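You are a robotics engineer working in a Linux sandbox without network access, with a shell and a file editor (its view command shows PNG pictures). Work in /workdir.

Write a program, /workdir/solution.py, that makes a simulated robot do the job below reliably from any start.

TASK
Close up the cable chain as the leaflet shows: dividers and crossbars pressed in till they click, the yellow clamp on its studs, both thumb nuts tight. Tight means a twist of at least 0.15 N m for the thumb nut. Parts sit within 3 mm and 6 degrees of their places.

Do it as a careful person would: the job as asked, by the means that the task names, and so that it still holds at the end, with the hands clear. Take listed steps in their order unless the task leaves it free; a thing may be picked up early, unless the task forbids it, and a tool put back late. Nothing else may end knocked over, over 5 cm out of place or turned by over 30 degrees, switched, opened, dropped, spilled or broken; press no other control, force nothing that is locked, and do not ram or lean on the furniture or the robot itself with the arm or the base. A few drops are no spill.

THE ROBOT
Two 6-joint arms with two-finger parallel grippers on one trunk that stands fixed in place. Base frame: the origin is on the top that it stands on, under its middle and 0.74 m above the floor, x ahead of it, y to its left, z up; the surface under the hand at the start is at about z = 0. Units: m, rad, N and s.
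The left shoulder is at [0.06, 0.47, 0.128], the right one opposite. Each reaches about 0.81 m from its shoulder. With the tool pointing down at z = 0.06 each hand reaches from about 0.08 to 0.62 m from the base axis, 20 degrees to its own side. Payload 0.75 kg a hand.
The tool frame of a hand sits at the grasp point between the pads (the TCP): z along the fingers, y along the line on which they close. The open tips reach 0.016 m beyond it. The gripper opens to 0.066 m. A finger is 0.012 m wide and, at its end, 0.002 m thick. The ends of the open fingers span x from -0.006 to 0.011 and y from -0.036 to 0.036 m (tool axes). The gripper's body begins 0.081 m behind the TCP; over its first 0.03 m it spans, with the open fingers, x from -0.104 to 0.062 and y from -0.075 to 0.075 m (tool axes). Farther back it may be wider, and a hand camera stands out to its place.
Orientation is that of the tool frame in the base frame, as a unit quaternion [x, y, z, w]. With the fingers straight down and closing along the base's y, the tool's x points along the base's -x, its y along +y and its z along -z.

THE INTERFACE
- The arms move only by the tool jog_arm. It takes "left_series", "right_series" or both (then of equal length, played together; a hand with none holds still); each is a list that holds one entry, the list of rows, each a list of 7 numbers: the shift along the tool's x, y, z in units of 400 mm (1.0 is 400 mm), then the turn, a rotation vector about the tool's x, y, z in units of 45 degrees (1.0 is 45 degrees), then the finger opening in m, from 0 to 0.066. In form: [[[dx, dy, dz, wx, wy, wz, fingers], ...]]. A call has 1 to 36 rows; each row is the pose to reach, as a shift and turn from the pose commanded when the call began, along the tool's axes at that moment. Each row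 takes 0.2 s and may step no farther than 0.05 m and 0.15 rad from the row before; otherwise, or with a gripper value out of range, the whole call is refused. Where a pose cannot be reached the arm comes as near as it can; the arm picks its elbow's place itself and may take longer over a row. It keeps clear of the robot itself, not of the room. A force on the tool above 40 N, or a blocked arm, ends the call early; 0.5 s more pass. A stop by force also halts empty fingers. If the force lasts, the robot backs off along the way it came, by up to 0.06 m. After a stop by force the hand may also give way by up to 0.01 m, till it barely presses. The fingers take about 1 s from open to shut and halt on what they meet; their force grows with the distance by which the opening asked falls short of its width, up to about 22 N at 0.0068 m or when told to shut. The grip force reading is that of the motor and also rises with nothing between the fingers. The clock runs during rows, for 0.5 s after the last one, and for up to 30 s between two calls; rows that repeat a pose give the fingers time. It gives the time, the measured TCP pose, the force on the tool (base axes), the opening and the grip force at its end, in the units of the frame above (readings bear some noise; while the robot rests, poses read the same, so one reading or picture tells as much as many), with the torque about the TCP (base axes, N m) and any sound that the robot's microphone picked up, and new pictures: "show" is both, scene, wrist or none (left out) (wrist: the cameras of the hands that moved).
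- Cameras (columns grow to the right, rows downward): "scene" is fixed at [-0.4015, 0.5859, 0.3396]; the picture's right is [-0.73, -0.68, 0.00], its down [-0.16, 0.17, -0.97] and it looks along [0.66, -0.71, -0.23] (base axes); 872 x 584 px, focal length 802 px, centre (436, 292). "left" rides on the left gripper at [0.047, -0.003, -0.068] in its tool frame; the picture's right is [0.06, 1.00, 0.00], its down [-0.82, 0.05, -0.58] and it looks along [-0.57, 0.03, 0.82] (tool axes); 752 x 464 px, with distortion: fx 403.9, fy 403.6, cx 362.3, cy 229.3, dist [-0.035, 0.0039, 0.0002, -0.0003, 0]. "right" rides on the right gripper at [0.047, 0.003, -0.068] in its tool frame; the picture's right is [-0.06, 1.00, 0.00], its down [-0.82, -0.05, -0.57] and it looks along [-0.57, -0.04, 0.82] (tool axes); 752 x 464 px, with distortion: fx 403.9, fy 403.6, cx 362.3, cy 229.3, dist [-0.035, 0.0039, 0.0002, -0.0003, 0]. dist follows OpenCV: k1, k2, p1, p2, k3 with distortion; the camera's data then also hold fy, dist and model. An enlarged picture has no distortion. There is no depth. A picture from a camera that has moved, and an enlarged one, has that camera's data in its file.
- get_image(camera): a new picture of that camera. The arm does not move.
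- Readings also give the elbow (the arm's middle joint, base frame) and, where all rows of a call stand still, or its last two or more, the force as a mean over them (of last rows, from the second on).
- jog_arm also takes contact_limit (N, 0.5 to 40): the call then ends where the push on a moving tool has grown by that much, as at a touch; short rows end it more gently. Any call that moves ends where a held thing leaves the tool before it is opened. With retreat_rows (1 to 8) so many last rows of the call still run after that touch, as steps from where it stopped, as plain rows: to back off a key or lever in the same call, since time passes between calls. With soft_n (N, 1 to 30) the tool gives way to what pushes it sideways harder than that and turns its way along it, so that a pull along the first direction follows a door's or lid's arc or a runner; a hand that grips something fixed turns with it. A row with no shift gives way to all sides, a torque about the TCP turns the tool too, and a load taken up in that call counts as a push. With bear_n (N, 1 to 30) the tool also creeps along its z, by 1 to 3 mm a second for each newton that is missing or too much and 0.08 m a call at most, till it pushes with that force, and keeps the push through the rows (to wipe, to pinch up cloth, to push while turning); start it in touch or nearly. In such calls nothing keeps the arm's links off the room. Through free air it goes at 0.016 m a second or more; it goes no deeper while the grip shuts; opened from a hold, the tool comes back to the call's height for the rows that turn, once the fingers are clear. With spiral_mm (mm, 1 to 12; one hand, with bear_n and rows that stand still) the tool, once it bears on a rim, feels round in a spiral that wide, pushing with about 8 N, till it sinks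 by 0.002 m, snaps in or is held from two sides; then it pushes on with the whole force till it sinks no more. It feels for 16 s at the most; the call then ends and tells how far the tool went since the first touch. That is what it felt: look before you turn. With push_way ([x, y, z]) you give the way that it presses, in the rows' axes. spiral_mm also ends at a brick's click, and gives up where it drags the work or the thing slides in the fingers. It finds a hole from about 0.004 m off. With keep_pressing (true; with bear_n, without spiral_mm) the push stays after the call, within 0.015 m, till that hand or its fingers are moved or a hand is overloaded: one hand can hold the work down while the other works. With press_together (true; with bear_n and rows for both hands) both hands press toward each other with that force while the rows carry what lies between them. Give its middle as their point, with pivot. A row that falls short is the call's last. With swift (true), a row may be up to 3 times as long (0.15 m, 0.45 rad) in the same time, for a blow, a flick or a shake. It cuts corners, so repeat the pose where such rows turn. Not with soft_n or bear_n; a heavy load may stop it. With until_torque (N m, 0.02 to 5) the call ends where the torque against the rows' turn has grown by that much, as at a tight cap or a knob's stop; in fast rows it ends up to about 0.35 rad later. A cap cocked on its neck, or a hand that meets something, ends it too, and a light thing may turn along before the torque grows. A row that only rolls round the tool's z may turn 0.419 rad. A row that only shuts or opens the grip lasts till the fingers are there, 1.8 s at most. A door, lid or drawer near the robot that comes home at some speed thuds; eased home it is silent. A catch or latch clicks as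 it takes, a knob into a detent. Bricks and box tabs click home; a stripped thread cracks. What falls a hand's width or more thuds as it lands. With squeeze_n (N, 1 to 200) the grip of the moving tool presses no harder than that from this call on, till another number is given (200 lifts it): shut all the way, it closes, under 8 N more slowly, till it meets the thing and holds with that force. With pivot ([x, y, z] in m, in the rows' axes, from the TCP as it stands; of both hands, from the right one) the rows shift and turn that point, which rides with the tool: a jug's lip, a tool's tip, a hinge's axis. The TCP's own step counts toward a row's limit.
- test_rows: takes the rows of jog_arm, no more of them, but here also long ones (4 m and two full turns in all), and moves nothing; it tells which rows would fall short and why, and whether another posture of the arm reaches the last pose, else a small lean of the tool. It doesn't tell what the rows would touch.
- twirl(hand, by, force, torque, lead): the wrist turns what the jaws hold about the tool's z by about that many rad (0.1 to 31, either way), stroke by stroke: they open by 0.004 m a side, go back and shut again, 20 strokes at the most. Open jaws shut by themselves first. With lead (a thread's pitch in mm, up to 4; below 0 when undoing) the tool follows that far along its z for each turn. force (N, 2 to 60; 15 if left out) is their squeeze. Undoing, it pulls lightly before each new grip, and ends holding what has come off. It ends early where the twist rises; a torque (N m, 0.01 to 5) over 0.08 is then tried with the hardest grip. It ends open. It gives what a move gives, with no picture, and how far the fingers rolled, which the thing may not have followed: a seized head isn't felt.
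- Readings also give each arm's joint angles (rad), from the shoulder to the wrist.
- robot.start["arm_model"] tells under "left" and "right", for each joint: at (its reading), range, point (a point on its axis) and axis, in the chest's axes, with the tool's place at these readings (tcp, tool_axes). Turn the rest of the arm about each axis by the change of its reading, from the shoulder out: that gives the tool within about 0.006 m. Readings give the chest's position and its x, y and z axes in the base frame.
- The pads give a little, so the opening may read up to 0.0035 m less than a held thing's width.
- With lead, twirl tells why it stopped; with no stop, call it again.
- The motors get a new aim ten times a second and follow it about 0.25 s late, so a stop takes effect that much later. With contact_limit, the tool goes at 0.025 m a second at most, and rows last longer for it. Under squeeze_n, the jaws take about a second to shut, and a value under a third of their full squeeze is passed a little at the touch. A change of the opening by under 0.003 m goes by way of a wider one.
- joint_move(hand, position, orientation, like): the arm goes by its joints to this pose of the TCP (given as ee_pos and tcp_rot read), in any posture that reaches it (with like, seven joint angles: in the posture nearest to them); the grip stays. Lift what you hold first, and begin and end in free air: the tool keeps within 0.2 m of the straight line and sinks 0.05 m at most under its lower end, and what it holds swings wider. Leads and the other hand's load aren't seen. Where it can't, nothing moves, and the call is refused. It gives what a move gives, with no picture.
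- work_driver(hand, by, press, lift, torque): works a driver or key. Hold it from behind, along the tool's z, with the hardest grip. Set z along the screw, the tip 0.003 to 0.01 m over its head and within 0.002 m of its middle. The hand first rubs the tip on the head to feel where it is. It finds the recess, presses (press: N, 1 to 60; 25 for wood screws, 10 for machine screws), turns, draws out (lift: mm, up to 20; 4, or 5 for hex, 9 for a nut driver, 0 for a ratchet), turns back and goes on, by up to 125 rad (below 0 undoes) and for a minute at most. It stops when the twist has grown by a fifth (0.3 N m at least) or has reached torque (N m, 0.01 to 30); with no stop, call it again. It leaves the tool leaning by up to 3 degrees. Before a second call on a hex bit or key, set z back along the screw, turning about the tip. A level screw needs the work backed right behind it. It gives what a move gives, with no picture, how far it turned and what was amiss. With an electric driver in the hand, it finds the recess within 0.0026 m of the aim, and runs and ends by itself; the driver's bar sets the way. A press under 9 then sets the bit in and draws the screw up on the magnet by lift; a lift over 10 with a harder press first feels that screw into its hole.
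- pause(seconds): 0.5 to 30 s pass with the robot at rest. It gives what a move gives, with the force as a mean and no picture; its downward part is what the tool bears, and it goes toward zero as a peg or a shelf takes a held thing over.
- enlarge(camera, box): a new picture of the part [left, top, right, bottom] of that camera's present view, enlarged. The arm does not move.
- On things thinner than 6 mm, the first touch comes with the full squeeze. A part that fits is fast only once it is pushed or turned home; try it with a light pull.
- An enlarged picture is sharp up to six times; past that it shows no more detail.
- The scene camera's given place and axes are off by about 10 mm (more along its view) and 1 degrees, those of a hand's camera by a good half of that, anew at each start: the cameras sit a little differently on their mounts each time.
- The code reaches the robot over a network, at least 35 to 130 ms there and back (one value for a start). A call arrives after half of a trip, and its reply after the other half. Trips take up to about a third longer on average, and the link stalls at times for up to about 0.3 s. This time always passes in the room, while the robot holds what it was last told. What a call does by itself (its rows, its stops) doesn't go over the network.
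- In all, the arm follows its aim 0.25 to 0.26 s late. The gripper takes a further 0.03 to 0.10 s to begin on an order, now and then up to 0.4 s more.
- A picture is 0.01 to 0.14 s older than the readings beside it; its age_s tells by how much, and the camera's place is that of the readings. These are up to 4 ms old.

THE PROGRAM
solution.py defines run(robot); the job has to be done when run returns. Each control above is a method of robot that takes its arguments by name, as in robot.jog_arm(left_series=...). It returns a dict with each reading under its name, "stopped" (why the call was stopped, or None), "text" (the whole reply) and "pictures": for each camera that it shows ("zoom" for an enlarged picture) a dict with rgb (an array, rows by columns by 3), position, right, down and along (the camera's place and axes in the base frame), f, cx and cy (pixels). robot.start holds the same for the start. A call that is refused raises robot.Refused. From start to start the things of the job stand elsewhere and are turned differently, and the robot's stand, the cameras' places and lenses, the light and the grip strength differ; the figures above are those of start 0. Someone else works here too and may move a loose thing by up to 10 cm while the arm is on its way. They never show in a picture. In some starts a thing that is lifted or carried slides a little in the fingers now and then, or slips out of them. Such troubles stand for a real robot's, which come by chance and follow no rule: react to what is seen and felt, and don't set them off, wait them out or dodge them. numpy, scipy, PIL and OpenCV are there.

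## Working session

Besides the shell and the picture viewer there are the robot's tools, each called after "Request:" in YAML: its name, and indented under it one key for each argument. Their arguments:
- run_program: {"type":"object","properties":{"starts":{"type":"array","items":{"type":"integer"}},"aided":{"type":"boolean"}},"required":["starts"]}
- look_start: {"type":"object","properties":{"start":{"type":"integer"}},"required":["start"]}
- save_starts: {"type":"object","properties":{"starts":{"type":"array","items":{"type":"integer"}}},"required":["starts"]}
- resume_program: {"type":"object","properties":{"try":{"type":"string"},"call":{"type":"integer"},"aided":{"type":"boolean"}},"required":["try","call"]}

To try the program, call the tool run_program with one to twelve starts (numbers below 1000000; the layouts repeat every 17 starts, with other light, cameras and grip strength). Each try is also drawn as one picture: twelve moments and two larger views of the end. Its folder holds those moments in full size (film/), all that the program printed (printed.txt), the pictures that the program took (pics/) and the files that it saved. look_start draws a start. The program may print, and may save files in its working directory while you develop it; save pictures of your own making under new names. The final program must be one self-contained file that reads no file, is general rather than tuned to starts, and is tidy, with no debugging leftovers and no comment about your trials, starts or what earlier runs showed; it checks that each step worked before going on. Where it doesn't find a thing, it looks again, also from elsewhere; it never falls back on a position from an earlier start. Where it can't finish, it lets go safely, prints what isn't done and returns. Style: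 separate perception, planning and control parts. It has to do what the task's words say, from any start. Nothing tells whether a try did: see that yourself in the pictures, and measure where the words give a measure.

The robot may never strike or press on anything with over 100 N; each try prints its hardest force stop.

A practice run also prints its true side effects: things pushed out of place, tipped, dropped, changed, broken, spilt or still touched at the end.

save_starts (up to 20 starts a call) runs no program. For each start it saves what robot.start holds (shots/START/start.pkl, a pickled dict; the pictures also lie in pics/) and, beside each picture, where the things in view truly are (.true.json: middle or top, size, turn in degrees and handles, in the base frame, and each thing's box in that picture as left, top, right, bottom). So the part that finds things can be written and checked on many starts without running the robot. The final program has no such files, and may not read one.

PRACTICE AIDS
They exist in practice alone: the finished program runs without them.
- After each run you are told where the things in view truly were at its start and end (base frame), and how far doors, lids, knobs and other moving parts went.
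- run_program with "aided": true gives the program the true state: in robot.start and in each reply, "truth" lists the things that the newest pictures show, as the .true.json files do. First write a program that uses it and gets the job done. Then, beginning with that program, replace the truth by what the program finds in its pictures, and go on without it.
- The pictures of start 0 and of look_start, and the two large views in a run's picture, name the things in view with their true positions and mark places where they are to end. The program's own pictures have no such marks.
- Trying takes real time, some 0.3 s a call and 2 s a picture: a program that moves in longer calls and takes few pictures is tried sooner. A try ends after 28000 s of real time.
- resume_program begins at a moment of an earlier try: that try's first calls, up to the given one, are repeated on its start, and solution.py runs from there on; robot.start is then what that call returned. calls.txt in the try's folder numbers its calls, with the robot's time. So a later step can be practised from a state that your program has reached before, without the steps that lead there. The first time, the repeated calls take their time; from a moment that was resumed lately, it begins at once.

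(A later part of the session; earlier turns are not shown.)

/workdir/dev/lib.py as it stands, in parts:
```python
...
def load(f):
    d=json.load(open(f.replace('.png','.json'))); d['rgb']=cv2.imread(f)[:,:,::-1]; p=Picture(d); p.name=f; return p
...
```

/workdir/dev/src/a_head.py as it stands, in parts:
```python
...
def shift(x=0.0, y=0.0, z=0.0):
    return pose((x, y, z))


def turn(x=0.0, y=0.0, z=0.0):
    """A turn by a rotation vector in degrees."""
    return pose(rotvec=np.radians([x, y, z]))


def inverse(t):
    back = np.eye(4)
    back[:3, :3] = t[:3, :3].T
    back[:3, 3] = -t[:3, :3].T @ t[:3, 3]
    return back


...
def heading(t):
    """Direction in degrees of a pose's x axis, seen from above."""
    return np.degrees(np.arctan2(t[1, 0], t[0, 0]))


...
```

```bash
cd /workdir/dev; cat sv.py t17.py lib.py montage.py cov.py; cat e1.py e5.py e6.py; ls ../runs | tail -30; ls ../shots/0 ../shots/0/pics; cat ../shots/0/pics/*scene*.true.json | head -80
```

```text
from lib import *
class FakeRobot: pass
def survey(run):
    """views of a survey run, with a fresh calibration"""
    L=pickle.load(open(run+'/log.pkl','rb')); V=pickle.load(open(run+'/views.pkl','rb'))
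    n=int(run.split('start')[-1]); st=pickle.load(open(f'/workdir/shots/{n%17}/start.pkl','rb'))
    R=FakeRobot(); R.start=st
    cal=Calibration({h:Kinematics(st['arm_model'][h],st['chest position']) for h in SIDES})
    arms={h:Arm(R,h,cal) for h in SIDES}; eyes={h:Eye(arms[h]) for h in SIDES}
    files=sorted(glob.glob(run+'/pics/*.png'))[3:]; views=[]
    for f,v in zip(files,V):
        a=arms[v['side']]; a.joints,a.gap=v['joints'],v['gap']; views.append(View(eyes[v['side']],load(f)))
    truth=json.load(open(f'/workdir/shots/{n%17}/pics/000_left.true.json'))['things']
    return cal,arms,eyes,views,truth
RUNS=sorted(glob.glob('/workdir/runs/029_*')+glob.glob('/workdir/runs/030_*'))
from sv import *
KN={'hose clamp':CLAMPS,'hose divider':DIVIDERS,'crossbar':CROSSBARS,'thumb nut':NUTS}
def alltruth(n):
    T={}
    for f in glob.glob(f'/workdir/shots/{n}/pics/*.true.json'):
        for t in json.load(open(f))['things']: T[t['name'],tuple(t['centre'])]=t
    return list(T.values())
for run in RUNS[int(sys.argv[1])::int(sys.argv[2])]:
    cal,arms,eyes,views,_=survey(run); truth=alltruth(int(run[-3:])%17)
    d=np.array([t['centre'] for t in truth if 'divider' in t['name']]); W=shift(d[0,0]+.15,d[:,1].mean())
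    B=Bench(cal); t=time.time(); ok=[]
    for h in SIDES:
        vs=[v for v in views if v.eye is eyes[h]]
        ok+=[eyes[h].find_mount(vs[:4:3]),B.find_station(vs)]
    t1=time.time(); B.find_leaflet(views); t2=time.time()
    B.find_dividers(views[2::3]); B.discover(views,NEEDED)
    print(run[-3:],all(ok),tw(inverse(W)@cal.station).round(1),'t %.1f %.1f %.1f'%(t1-t,t2-t1,time.time()-t2),[B.missing(k) for k in NEEDED])
    used=[]; out=''
    for x in truth:
        P=inverse(W)@shift(*x['centre'])@turn(z=x['yaw'])
        if 'leaf' in x['name']:
            out+=' leaflet %s'%(None if B.leaflet is None else tw(inverse(P@turn(z=90)@shift(x=-.0965))@B.leaflet)[[0,1,5]].round(0)); continue
        c=[p for p in B.loose if p.kind is KN[x['name']] and np.linalg.norm((p.placed-P)[:3,3])<0.03]
        if not c: out+=' MISS %s %s'%(x['name'],(P[:3,3]*1000).round(0)); continue
        used.append(c[0]); e=(c[0].placed-P)[:3,3]*1000
        if np.abs(e).max()>4: out+=' %s%s'%(x['name'][:5],e.round(0))
    for p in B.loose:
        if p not in used: out+=' EXTRA %s %s'%(p.kind.name,(p.placed[:3,3]*1000).round(0))
    print('    ',out)
import glob, json, pickle, os, sys, time
D=os.path.dirname(os.path.abspath(__file__))
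for f in sorted(glob.glob(D+'/src/*.py')):
    exec(compile(open(f).read(),f,'exec'))
exec(open(D+'/geo.py').read())
from montage import montage
np.set_printoptions(precision=2,suppress=True,linewidth=220)
def load(f):
    d=json.load(open(f.replace('.png','.json'))); d['rgb']=cv2.imread(f)[:,:,::-1]; p=Picture(d); p.name=f; return p
def overlay(pic,things,ground,which=(0,),scale=2,reach=3):
    im=cv2.resize(np.clip(pic.rgb[:,:,::-1],0,255).astype(np.uint8),None,fx=scale,fy=scale,interpolation=cv2.INTER_CUBIC)
    for w in which:
        o=Outline(pic,things,ground,w,spacing=4)
        if not len(o.points): continue
        px=pic.project(carry(things[w][1],o.points)); fo,we=o.match(pic,things[w][1],reach)
        for p,f,wt in zip(px,fo,we):
            e=np.linalg.norm(p-f); c=(0,0,255) if wt==0 else (0,255,0) if e<1 else (0,255,255)
            cv2.circle(im,tuple(int(round(x*16)) for x in (p+0.5)*scale-0.5),int(16*max(1,scale*0.6)),c,-1,cv2.LINE_AA,4)
    return im
def render(pic,things,ground,step=2):
    u,v=np.meshgrid(np.arange(0,pic.width,step),np.arange(0,pic.height,step))
    h=Hits(pic.rays(np.stack([u,v],-1).reshape(-1,2)),things,ground)
    return (np.exp(h.expected())-12).reshape(u.shape+(3,))[:,:,::-1].clip(0,255).astype(np.uint8)
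def tw(t): v=twist_of(t); return np.r_[v[:3]*1000,np.degrees(v[3:])]
import sys, cv2, numpy as np
def montage(imgs, cols, scale=1.0):
    imgs=[cv2.resize(i,None,fx=scale,fy=scale,interpolation=cv2.INTER_AREA if scale<1 else cv2.INTER_CUBIC) for i in imgs]
    h=max(i.shape[0] for i in imgs); w=max(i.shape[1] for i in imgs)
    rows=(len(imgs)+cols-1)//cols
    M=np.zeros((rows*h,cols*w,3),np.uint8)
    for k,i in enumerate(imgs):
        r,c=divmod(k,cols); M[r*h:r*h+i.shape[0],c*w:c*w+i.shape[1]]=i
    return M
if __name__=='__main__':
    out=sys.argv[1]; cols=int(sys.argv[2]); scale=float(sys.argv[3])
    ims=[]
    for f in sys.argv[4:]:
        im=cv2.imread(f); cv2.putText(im,'/'.join(f.split('/')[-3:]),(5,20),cv2.FONT_HERSHEY_SIMPLEX,0.6,(0,255,255),2); ims.append(im)
    cv2.imwrite(out,montage(ims,cols,scale))
from lib import *
st=pickle.load(open('../shots/4/start.pkl','rb'))
K={h:Kinematics(st['arm_model'][h],st['chest position']) for h in SIDES}
P=load('../shots/4/pics/000_left.png')
def hp(x,y,z,yaw,lean): return shift(x*MM,y*MM,z*MM)@turn(z=yaw)@DOWN@turn(y=lean)@shift(*-FINGERTIP)
gx,gy=np.meshgrid(np.arange(20,640,10),np.arange(-560,561,10),indexing='ij')
pts=np.c_[gx.ravel(),gy.ravel(),np.full(gx.size,8)]*MM
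def fmask(h,gap):
    T=inverse(nominal(h)); u,v=np.meshgrid(np.arange(0,752,4),np.arange(0,464,4))
    H=Hits(P.rays(np.stack([u,v],-1).reshape(-1,2)),[(fingers_model(gap),T)],T@shift(z=1)@turn(180))
    return cv2.dilate((H.thing==0).reshape(u.shape).astype(np.uint8),np.ones((7,7)))>0
FM={(h,g):fmask(h,g) for h in SIDES for g in (0,0.066)}
def cover(h,H,gap,lim=50):
    C=H@nominal(h); q=carry(inverse(C),pts); px=P.project(q)
    ok=P.holds(px,20)&(q[:,2]>0.05); d=pts-C[:3,3]
    ok&=np.hypot(d[:,0],d[:,1])<-d[:,2]*np.tan(np.radians(lim))
    i=np.clip((px/4).astype(int),0,[187,115]); ok&=~FM[h,gap][i[:,1],i[:,0]]
    return ok.reshape(gx.shape)
want=(np.hypot(gx-60,np.abs(gy)-470)<600)&(np.hypot(gx-60,np.abs(gy)-470)>100)&(np.hypot(gx,gy)>50)&(np.abs(gy)<530)&(gx>25)
if __name__=='__main__':
  for gap in (0,0.066):
    C=[]
    for x in range(100,521,70):
      for y in range(60,481,70):
        for z in (200,250):
          for yaw in (-180,-135,-90,-45,0,45,90):
            for lean in (0,20):
                H=hp(x,y,z,yaw,lean); 
                if x>300 and y<300 and carry(H,[[-.104,0,-.1]])[0,0]>.47: continue
                if x>330 and y<300: continue
                q=K['left'].posture(H)
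                if q is None or q[2]<0.45 or abs(q[4])>1.95 or np.hypot(x-60,y-470)<170: continue
                c=cover('left',H,gap); C.append(((x,y,z,yaw,lean),(c|c[:,::-1])&want))
    got=np.zeros_like(want); print('gap',gap,len(C))
    for k in range(7):
        b=max(C,key=lambda c:(c[1]&~got).sum()); got|=b[1]; print(b[0],round(got.sum()/want.sum(),3))
def run(robot):
    robot=Spy(robot)
    try: go(robot)
    finally: robot.save()
def go(robot):
    d=np.array([t['centre'] for t in robot.start['truth'] if 'divider' in t['name']])
    x=X(robot,shift(d[0,0]+.15,d[:,1].mean(),0)); L,R=x.arms['left'],x.arms['right']; S=lambda: x.cal.station
    R.move(down(330,-420,200,0))
    L.move(S()@down(-60,330,260,60),show='wrist'); x.mount('left')
    L.move(S()@down(-40,60,150,0),show='wrist'); x.look('left',first=True)
    h='left'; y=110
    L.opening=0.02
    L.move(S()@down(-150,y,90,0),S()@down(-150,y,55,0),show='wrist'); x.look(h)
    L.move(S()@down(-150,y,22,0),step=0.02); x.fine(h,down(-150,y,22,0),tol=0.7)
    L.grip(0.0); G=inverse(x.at(h))@shift(-.15,y*MM,.026)
    L.move(S()@down(-150,y,90,0),step=0.02)
    for sx,sy in SLOTS[:1]+SLOTS[3:4]:
        L.move(S()@down(sx,sy,60,-90),S()@down(sx,sy,32,-90),show='wrist'); p=x.look(h,[(DIVIDER,G)])
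        G=x.held(h,DIVIDER,G,[.002,.001,.002,.02,.05,.02],p); tab=carry(G,[0,0,-.022])
        goal=lambda z: shift(sx*MM,sy*MM,(23+z)*MM)@turn(z=-90)@inverse(G)
        def where(tag): print(tag,(carry(x.at(h),tab)*1000-[sx,sy,1]).round(1),L.force,(L.lag*1000).round(0),extra(L.reply))
        for off in ((0,0),(0,0),(0,0),(.8,0),(-.8,0),(0,.8),(0,-.8),(1.3,0),(0,1.3)):
            L.move(S()@goal(10),step=.03); n=len(robot.log); z=carry(x.at(h),tab)[2]
            spot=carry(S(),np.array([sx+off[0],sy+off[1],8])*MM); e0=L.landing(tab,spot)[0]*1000
            ok=L.aim(tab,spot,0.3*MM); Z=lambda:carry(x.at(h),tab)[2]; P=lambda:(carry(x.at(h),tab)*1000-[sx,sy,1]).round(1)
            print(off,e0.round(1),round(z*1000-8,1),ok,len(robot.log)-n,(L.landing(tab,spot)[0]*1000).round(1),end=' ')
            L.sink(Z()-0.004); print('sunk',P(),end=' ')
            L.sink(min(0.003,Z()-0.001),5); print('press',P(),extra(L.reply))
            if Z()<0.003: L.sink(-0.004,-4)
        L.move(S()@goal(12)); L.move(S()@down(sx,sy,60,-90))
    print((L.neutral*1000).round(1))
def go(robot):
    x=X(robot,shift(.355,.025,0)); L,R=x.arms['left'],x.arms['right']
    rng=np.random.default_rng(int(abs(robot.start['left_ee_pos'][0])*1e4))
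    variant=int(round(robot.start['left_ee_pos'][0]*1e4))%2
    print('variant',variant)
    R.move(down(330,-420,200,0))
    for A,spots in ((L,[(355,115,0),(355,-125,0),(340,0,-90),(300,-200,0)]),(R,[(300,-190,0),(410,-190,90)])):
        if A is R: L.move(down(330,400,200,0))
        for px,py,yaw in spots:
            A.move(down(px,py,130,yaw),down(px,py,100,yaw))
            for trial,(back,n) in enumerate(((2.5,3),(2.5,5),(4,3))):
                H=down(px+rng.uniform(-3,3),py+rng.uniform(-3,3),90,yaw)
                goal=A.joints_for(H); way=np.sign(A.joints_for(shift(z=-.01)@H)-goal); way[[0,3,5]]=1
                way[1]=1
                c=goal+A.lead_for(way); E=[]
                extra_=np.array([.004,.010,.006,.006,.008,.008])
                for it in range(4):
                    d=way*(2*A.BAND+extra_*back/2.5)
                    rows=[c-d,c-d]+[c-d*(1-(k+1)/n) for k in range(n)]
                    A.play(rows); e=(carry(A.hand,FINGERTIP)-carry(H,FINGERTIP))*1000; E.append(e)
                    if it<3: c=c+goal-A.joints
                p0=carry(A.hand,FINGERTIP); rot=np.degrees(rotvec_of(A.hand@inverse(H)))
                dq=A.joints_for(shift(z=-.006)@A.hand)-A.joints
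                A.play([c+dq*(k+1)/3 for k in range(3)])
                print(A.side[0],(px,py),back,n,*np.round(E,1),'rot',rot.round(1),'down',((carry(A.hand,FINGERTIP)-p0)*1000).round(1),way,(A.lag*1000).round(0))
            A.move(down(px,py,130,yaw))
def go(robot):
    x=X(robot,shift(.355,.025,0)); L,R=x.arms['left'],x.arms['right']
    R.move(down(330,-420,200,0)); A=L
    H=down(355,50,90,0); A.move(down(355,50,130,0),H)
    goal=A.joints_for(H); way=np.array([1,1,1,1,-1,1.]); c=goal+A.lead_for(way); A.play([c])
    d=way*(2*A.BAND+np.array([.004,.010,.006,.006,.008,.008])); e1=np.eye(6)[1]; e5=np.eye(6)[5]
    w=d*[1,0,0,1,1,1]; m=c-A.BAND*way
    V={'ramp':[c-d/2,c-d,c-d,c-d*.66,c-d*.33,c],
       'ramp+nudge':[c-d/2,c-d,c-d,c-d*.66,c-d*.33,c,c-.012*e1,c],
       'ramp+roll':[c-d/2,c-d,c-d,c-d*.66,c-d*.33,c,c+.03*e5,c-.03*e5,c],
       'slow':[c-d/2,c-d,c-d]+[c-d*k for k in (.7,.5,.35,.25,.17,.1,.05,0)],
       'slow+nudges':[c-d/2,c-d,c-d]+[c-d*k-.012*e1*(i%2==0) for i,k in enumerate((.6,.35,.25,.17,.1,.05,0,0))],
       'wrist only':[m-w,m-w]+[m-w*k-.012*e1*(i%2==0) for i,k in enumerate((.5,.2,0,0))],
       'dither':[m+d*k for k in (-.6,-.6,.55,.55,-.45,-.45,.35,.35,-.25,.15,0)],
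       'step':[c-d/2,c-d,c-d,c-d*.5,c,c,c]}
    for name,rows in V.items():
        Q=[];P=[];F=[]
        for it in range(9):
            A.play(rows); Q.append(A.joints); P.append(carry(A.hand,FINGERTIP)); F.append(A.force)
        Q=np.array(Q[1:])*1000; P=np.array(P[1:])*1000
        print('%-12s'%name,'std q',Q.std(0).round(1),'std p',P.std(0).round(2),'lag',(rows[-1]*1000-Q.mean(0)).round(1),'waist',(Q[:,0]-Q[:,0].mean()).round(1))
    p=carry(A.hand,FINGERTIP)
    for k in range(3):
        A.read(robot.pause(seconds=1.0)); print('creep',((carry(A.hand,FINGERTIP)-p)*1000).round(2))
019_start1
020_start1
021_start1
022_start1
023_start1
023_start18
024_start1
024_start18
025_start1
026_start1
027_start1
028_start0
028_start4
029_start102
029_start103
029_start104
029_start105
029_start106
029_start107
029_start108
029_start109
029_start110
030_start111
030_start112
030_start113
030_start114
030_start115
030_start116
030_start117
030_start118
../shots/0:
pics
start.pkl

../shots/0/pics:
000_left.json
000_left.png
000_left.true.json
000_right.json
000_right.png
000_right.true.json
000_scene.json
000_scene.png
000_scene.true.json
{"time_s": 0.0, "things": [{"name": "hose clamp", "centre": [0.254, -0.441, 0.009], "size": [0.024, 0.144, 0.018], "yaw": -126.0, "tilt": 0, "foot_top_z": [0.0, 0.018], "box": [592, 304, 617, 329]}, {"name": "hose divider", "centre": [0.205, 0.085, 0.026], "size": [0.026, 0.004, 0.044], "yaw": 0.0, "tilt": 0, "foot_top_z": [0.004, 0.048], "box": [342, 377, 361, 416]}, {"name": "hose divider", "centre": [0.205, 0.041, 0.026], "size": [0.026, 0.004, 0.044], "yaw": 0.0, "tilt": 0, "foot_top_z": [0.004, 0.048], "box": [373, 367, 392, 404]}, {"name": "hose divider", "centre": [0.205, -0.003, 0.026], "size": [0.026, 0.004, 0.044], "yaw": 0.0, "tilt":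 0, "foot_top_z": [0.004, 0.048], "box": [402, 357, 421, 394]}, {"name": "hose divider", "centre": [0.205, -0.047, 0.026], "size": [0.026, 0.004, 0.044], "yaw": 0.0, "tilt": 0, "foot_top_z": [0.004, 0.048], "box": [429, 349, 447, 384]}, {"name": "hose divider", "centre": [0.205, -0.091, 0.026], "size": [0.026, 0.004, 0.044], "yaw": 0.0, "tilt": 0, "foot_top_z": [0.004, 0.048], "box": [455, 340, 473, 374]}, {"name": "hose divider", "centre": [0.205, -0.135, 0.026], "size": [0.026, 0.004, 0.044], "yaw": 0.0, "tilt": 0, "foot_top_z": [0.004, 0.048], "box": [479, 333, 496, 365]}, {"name": "crossbar", "centre": [0.136, 0.229, 0.004], "size": [0.022, 0.114, 0.008], "yaw": 34.0, "tilt": 0, "foot_top_z": [0.0, 0.008], "box": [243, 453, 307, 522]}, {"name": "crossbar", "centre": [0.216, 0.307, 0.012], "size": [0.022, 0.114, 0.008], "yaw": 2.0, "tilt": 0, "foot_top_z": [0.008, 0.016], "box": [83, 451, 211, 506]}, {"name": "crossbar", "centre": [0.26, 0.23, 0.009], "size": [0.022, 0.114, 0.008], "yaw": -2.0, "tilt": 5, "foot_top_z": [0.0, 0.018], "box": [144, 424, 258, 459]}, {"name": "crossbar", "centre": [0.352, 0.308, 0.012], "size": [0.022, 0.114, 0.008], "yaw": -1.0, "tilt": 0, "foot_top_z": [0.008, 0.016], "box": [30, 414, 143, 446]}, {"name": "crossbar", "centre": [0.43, 0.242, 0.009], "size": [0.022, 0.114, 0.008], "yaw": 2.0, "tilt": 6, "foot_top_z": [0.0, 0.019], "box": [79, 387, 166, 412]}, {"name": "thumb nut", "centre": [0.453, -0.04, 0.008], "size": [0.024, 0.024, 0.016], "yaw": 101.0, "tilt": 0, "foot_top_z": [0.0, 0.016]}, {"name": "thumb nut", "centre": [0.411, -0.265, 0.009], "size": [0.024, 0.024, 0.016], "yaw": -167.0, "tilt": 0, "foot_top_z": [0.001, 0.017], "box": [433, 308, 446, 312]}, {"name": "cable chain leaflet", "centre": [0.596, -0.009, 0.133], "size":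 [0.42, 0.193, 0.265], "yaw": -87.0, "tilt": 0, "foot_top_z": [0.0, 0.265], "box": [60, 142, 375, 384]}]}
```

View /workdir/start0/pics/000_scene.png

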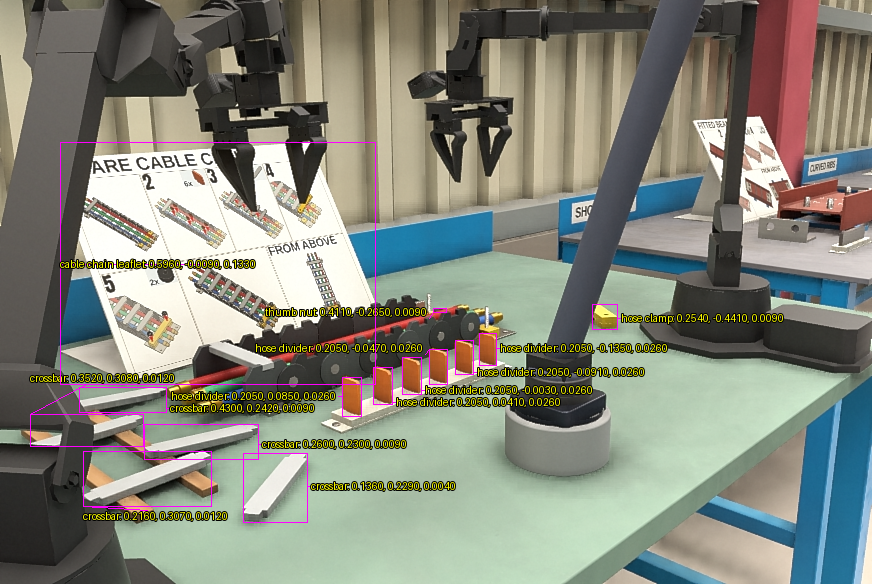

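```bash
cd /workdir/dev; cat > lay.py <<'EOF'
from lib import *
KN={'hose clamp':CLAMPS,'hose divider':DIVIDERS,'crossbar':CROSSBARS,'thumb nut':NUTS}
def alltruth(n):
    T={}
    for f in glob.glob(f'/workdir/shots/{n}/pics/*.true.json'):
        for t in json.load(open(f))['things']: T[t['name'],tuple(t['centre'])]=t
    return list(T.values())
def layout(n):
    truth=alltruth(n%17)
    d=np.array([t['centre'] for t in truth if 'divider' in t['name']]); W=shift(d[0,0]+.15,d[:,1].mean())
    return W,truth
if __name__=='__main__':
  for n in range(17):
    W,truth=layout(n); s='%d (%d,%d) '%(n,*(W[:2,3]*1000).round())
    for x in truth:
        if 'divider' in x['name']: continue
        P=inverse(W)@shift(*x['centre'])@turn(z=x['yaw'])
        if 'leaf' in x['name']: P=P@turn(z=90)@shift(x=-.0965)
        s+=' %s(%d,%d,%d|%d%s)'%({'hose clamp':'C','crossbar':'B','thumb nut':'N'}.get(x['name'],'L'),*(P[:3,3]*1000).round(),round(heading(P)),'' if not x['tilt'] else ' t%d'%x['tilt'])
    print(s)
EOF
python3 lay.py; cat geo.py | head -60
```

```text
0 (355,-25)  C(-101,-416,9|-126) B(-219,254,4|34) B(-139,332,12|2) B(-95,255,9|-2 t5) B(-3,333,12|-1) B(75,267,9|2 t6) N(98,-15,8|101) N(56,-240,9|-167) L(145,11,133|3)
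1 (355,25)  C(-256,-307,9|-81) B(-216,312,4|14) B(-107,333,12|0) B(-55,327,12|1) B(112,283,4|-27) B(37,330,12|-2) N(27,-323,8|81) N(-85,-294,8|-156) L(107,-69,133|0)
2 (305,-25)  C(-203,-256,9|-128) B(-220,287,4|25) B(-107,333,12|0) B(-55,327,12|1) B(-3,333,12|-1) B(119,361,4|1) N(3,-345,8|-35) N(-92,-99,8|-129) L(125,-3,133|2)
3 (405,25)  C(-17,-401,9|-56) B(-230,294,4|-36) B(-107,333,12|0) B(-65,330,12|2) B(-3,333,12|-1) B(136,287,4|9) N(-243,-102,8|117) L(106,-46,133|-2)
4 (355,25)  C(72,-84,9|0) B(-229,318,4|11) B(-96,331,12|0) B(-49,331,12|-2) B(-3,333,12|-1) B(121,315,4|-10) N(-63,-318,8|-153) N(-237,-64,8|-16) L(139,-49,133|0)
5 (405,-25)  C(-173,-224,9|117) B(-188,238,4|27) B(-102,327,12|0) B(-55,327,12|1) B(-1,331,12|3) B(79,266,9|1 t7) N(-289,50,8|146) N(-308,-213,8|-167) L(113,-63,133|-6)
6 (405,25)  C(-167,-273,9|5) B(-239,316,4|33) B(-116,332,12|3) B(-55,327,12|1) B(-3,329,12|-2) B(125,298,4|-17) N(-109,38,8|-90) N(-91,-152,8|20) L(97,-11,133|6)
7 (355,-25)  C(-185,-318,9|172) B(-270,313,4|6) B(-189,277,10|-22 t7) B(-55,327,12|1) B(-6,327,12|-2) B(150,332,4|-8) N(54,-342,8|-16) N(-150,-195,8|9)
8 (405,125)  C(-285,-306,9|62) B(-253,194,4|23) B(-176,267,9|-10 t6) B(-56,329,12|2) B(113,232,4|0) B(93,368,4|22) N(82,-35,8|-88) N(14,-362,8|-150) L(142,-25,133|0)
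9 (405,75)  C(-175,-263,9|-16) B(-255,230,4|15) B(-168,268,10|-4 t6) B(-55,327,12|1) B(-15,327,12|1) B(108,284,4|-13) N(-8,-305,8|-55) N(-2,-423,8|15) L(104,-113,133|6)
10 (305,-75)  C(-90,-262,9|-164) B(-244,324,4|-12) B(-107,333,12|0) B(-48,329,12|2) B(-4,331,12|-4) B(175,297,4|-4) N(75,-16,8|-8) N(30,-310,8|-176) L(140,9,133|-1)
11 (405,-25)  C(78,-381,9|159) B(-253,316,4|-37) B(-107,333,12|0) B(-45,333,12|1) B(-3,333,12|-1) B(145,339,4|7) N(-74,-300,8|-158) N(-75,-381,8|131) L(134,-29,133|2)
12 (305,25)  C(-86,-418,9|39) B(-263,230,4|2) B(-122,328,12|-2) B(-55,330,12|0) B(-3,333,12|-1) B(169,299,4|-11) N(135,-433,8|-75) N(-234,-71,8|128) L(106,-127,133|-5)
13 (355,25)  C(-1,-346,9|-51) B(-180,253,8|22 t23) B(-107,333,12|0) B(-69,329,12|0) B(-3,333,12|-1) B(175,194,4|-4) N(-94,-281,8|166) N(-283,-112,8|166) L(139,-98,133|1)
14 (405,-75)  C(-270,-190,9|-175) B(-187,248,4|27) B(-107,333,12|0) B(-55,327,12|1) B(-3,333,12|-1) B(134,278,4|14) N(-31,-389,8|135) N(-227,-49,8|106)
15 (405,25)  C(-195,-283,9|-75) B(-161,256,9|10 t5) B(-107,333,12|0) B(-55,327,12|1) B(-3,333,12|-1) B(171,291,4|-12) N(-86,-29,8|50) N(51,-381,8|102) L(119,-7,133|-1)
16 (305,75)  C(141,-374,9|-160) B(-233,243,4|24) B(-107,333,12|0) B(-63,328,12|1) B(-3,333,12|-1) B(118,292,4|-13) N(65,-310,8|99) N(89,-102,8|-125) L(149,-68,133|1)
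G=dict(pitch=60, inner=50, outer=57, top=54, notch=7.5, notchz=48, toothw=18.5, shoulder=42.5, chamf=1.0,
       disc_r=21, disc_x=60, disc_z=27, pin_r=6.3, pin_x=61, floor_w=29.5, floor_z=10, floor_lo=2, slot_x=16.8, slot_w=5.1, slot_l=15.2,
       hose_x=33.4, hose_z=20, hose_r=8, hose_a=198, hose_b=-250.5, b1_r=8.8, b1_l=13, b2_r=6.2, b2_l=24,
       stud_x=58, stud_y=-214.5, stud_top=50, stud_r=3, yb_x=71.5, yb_w=23, yb_z=19, pl_x=75, pl_a=-181, pl_b=-262, pl_z=3,
       tab_x=74, tab_w=28, tab_z=3, br_a=-180, br_b=-198, br_z=43, br_i=51, br_o=56,
       cb_w=22, cb_l=49, cb_t=14, cb_top=54, cb_lo=46, 
       rack_x=-150, rack_w=33, rack_l=125, rack_z=12, rack_L=138, rack_b=3, dv_w=13, dv_t=2, dv_top=48, dv_c=3, dv_p=44)
def station(g, dividers=True):
    from types import SimpleNamespace as NS
    g=NS(**g); S=[]
    for k in range(6):
        y=(2.5-k)*g.pitch; h=g.pitch/2-0.2
        tn=g.toothw+(h-g.toothw)*(g.top-g.notchz)/(g.top-g.shoulder)
        for s in (-1,1):
            S.append(prism('plate',[(y-g.toothw,0),(y+g.toothw,0),(y+h,g.top-g.shoulder),(y+h,g.shoulder),(y+tn,g.notchz),(y-tn,g.notchz),(y-h,g.shoulder),(y-h,g.top-g.shoulder)],0,s*g.inner,s*g.outer))
            for t in (-1,1):
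                S.append(prism('plate',[(y+t*g.notch,g.notchz),(y+t*tn,g.notchz),(y+t*g.toothw,g.top),(y+t*(g.notch+g.chamf),g.top),(y+t*g.notch,g.top-g.chamf)],0,s*g.inner,s*g.outer))
            S.append(rod('plate',(y-g.pitch/2,g.disc_z),g.disc_r,0,s*g.outer,s*g.disc_x))
            S.append(rod('pin',(y-g.pitch/2,g.disc_z),g.pin_r,0,s*g.disc_x,s*g.pin_x,12))
            if k%2: S.append(box('hole',around(s*g.slot_x,g.slot_w),around(y,g.slot_l),(g.floor_z-1,g.floor_z+0.01)))
        S.append(box('floor',(-g.inner,g.inner),around(y,g.floor_w),(g.floor_lo,g.floor_z)))
    for m,x in (('blue',-g.hose_x),('green',0),('red',g.hose_x)):
        S.append(rod(m,(x,g.hose_z),g.hose_r,1,g.hose_b,g.hose_a))
        for y,s in ((g.hose_a,1),(g.hose_b,-1)):
            S.append(rod('brass',(x,g.hose_z),g.b1_r,1,y,y+s*g.b1_l))
            S.append(rod('brass',(x,g.hose_z),g.b2_r,1,y+s*g.b1_l,y+s*g.b2_l))
    S.append(box('yellow',(-g.yb_x,g.yb_x),around(g.stud_y,g.yb_w),(g.pl_z,g.yb_z)))
    S.append(box('steel',(-g.pl_x,g.pl_x),(g.pl_b,g.pl_a),(0,g.pl_z)))
    for s in (-1,1):
        S.append(rod('stud',(s*g.stud_x,g.stud_y),g.stud_r,2,g.yb_z,g.stud_top,12))
        S.append(box('steel',(s*g.outer,s*g.tab_x),around(2.5*g.pitch,g.tab_w),(0,g.tab_z)))
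        S.append(box('steel',(s*g.br_i,s*g.br_o),(g.br_b,g.br_a),(g.pl_z,g.br_z)))
        S.append(box('grey',(s*g.cb_l,s*g.outer),around(2.5*g.pitch,g.cb_t),(g.notchz,g.cb_top)))
    S.append(box('grey',(-g.cb_l,g.cb_l),around(2.5*g.pitch,g.cb_w),(g.cb_lo,g.cb_top)))
    S.append(box('rack',around(g.rack_x,g.rack_w),(-g.rack_l,g.rack_l),(g.rack_b,g.rack_z)))
    S.append(box('rack',around(g.rack_x,g.rack_w),(-g.rack_L,g.rack_L),(0,g.rack_b)))
    S.append(box('shade',(-g.inner,g.inner),(g.pl_a,165),(-1,0.05)))
    if dividers:
      for k in range(6):
        y=(2.5-k)*g.dv_p; x=g.rack_x
        S.append(prism('orange',[(x-g.dv_w,g.rack_z),(x+g.dv_w,g.rack_z),(x+g.dv_w,g.dv_top-g.dv_c),(x+g.dv_w-g.dv_c,g.dv_top),(x-g.dv_w+g.dv_c,g.dv_top),(x-g.dv_w,g.dv_top-g.dv_c)],1,y-g.dv_t,y+g.dv_t))
    return Model(S)

def fingers(gap):
    S=[]; h=gap/2
    for s in (-1,1):
        tip=np.array([(-2.55,h,16),(7.55,h,16),(7.55,h+1.5,16),(-2.55,h+1.5,16)])*[1,s,1]
        root=np.array([(-22.9,h+5.66,-40),(18.3,h+5.66,-40),(18.3,h+27.1,-40),(-22.9,h+27.1,-40)])*[1,s,1]
        S.append(Solid('finger',tip,root))
        S.append(box('unknown',(-30,22),(s*(h+5),s*(h+60)),(-47,-37)))
    return Model(S)
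def nominal(h):
    s=1 if h=='left' else -1
    ax=np.column_stack([[0.06*s,0.9982,0],[-0.8165,0.049*s,-0.575],[-0.574,0.0345*s,0.818]])
    return pose((0.047,-0.003*s,-0.0676),Rotation.from_matrix(ax).as_rotvec())
def mount(p,h,gap=66):
    g=inverse(nominal(h)); best=None; M=fingers(gap)
    for d in [(0,0,0),(6,0,0),(-6,0,0),(0,6,0),(0,-6,0),(0,0,8),(0,0,-8)]:
        r=fit_edges(p,M,g,[.008]*3+[.003]*3,ground=g@shift(0,0,.2)@turn(180,0,0),reaches=(30,12,5,3),start=shift(*np.array(d)*MM)@g,spacing=3)
        if best is None or r.count>best.count: best=r
```

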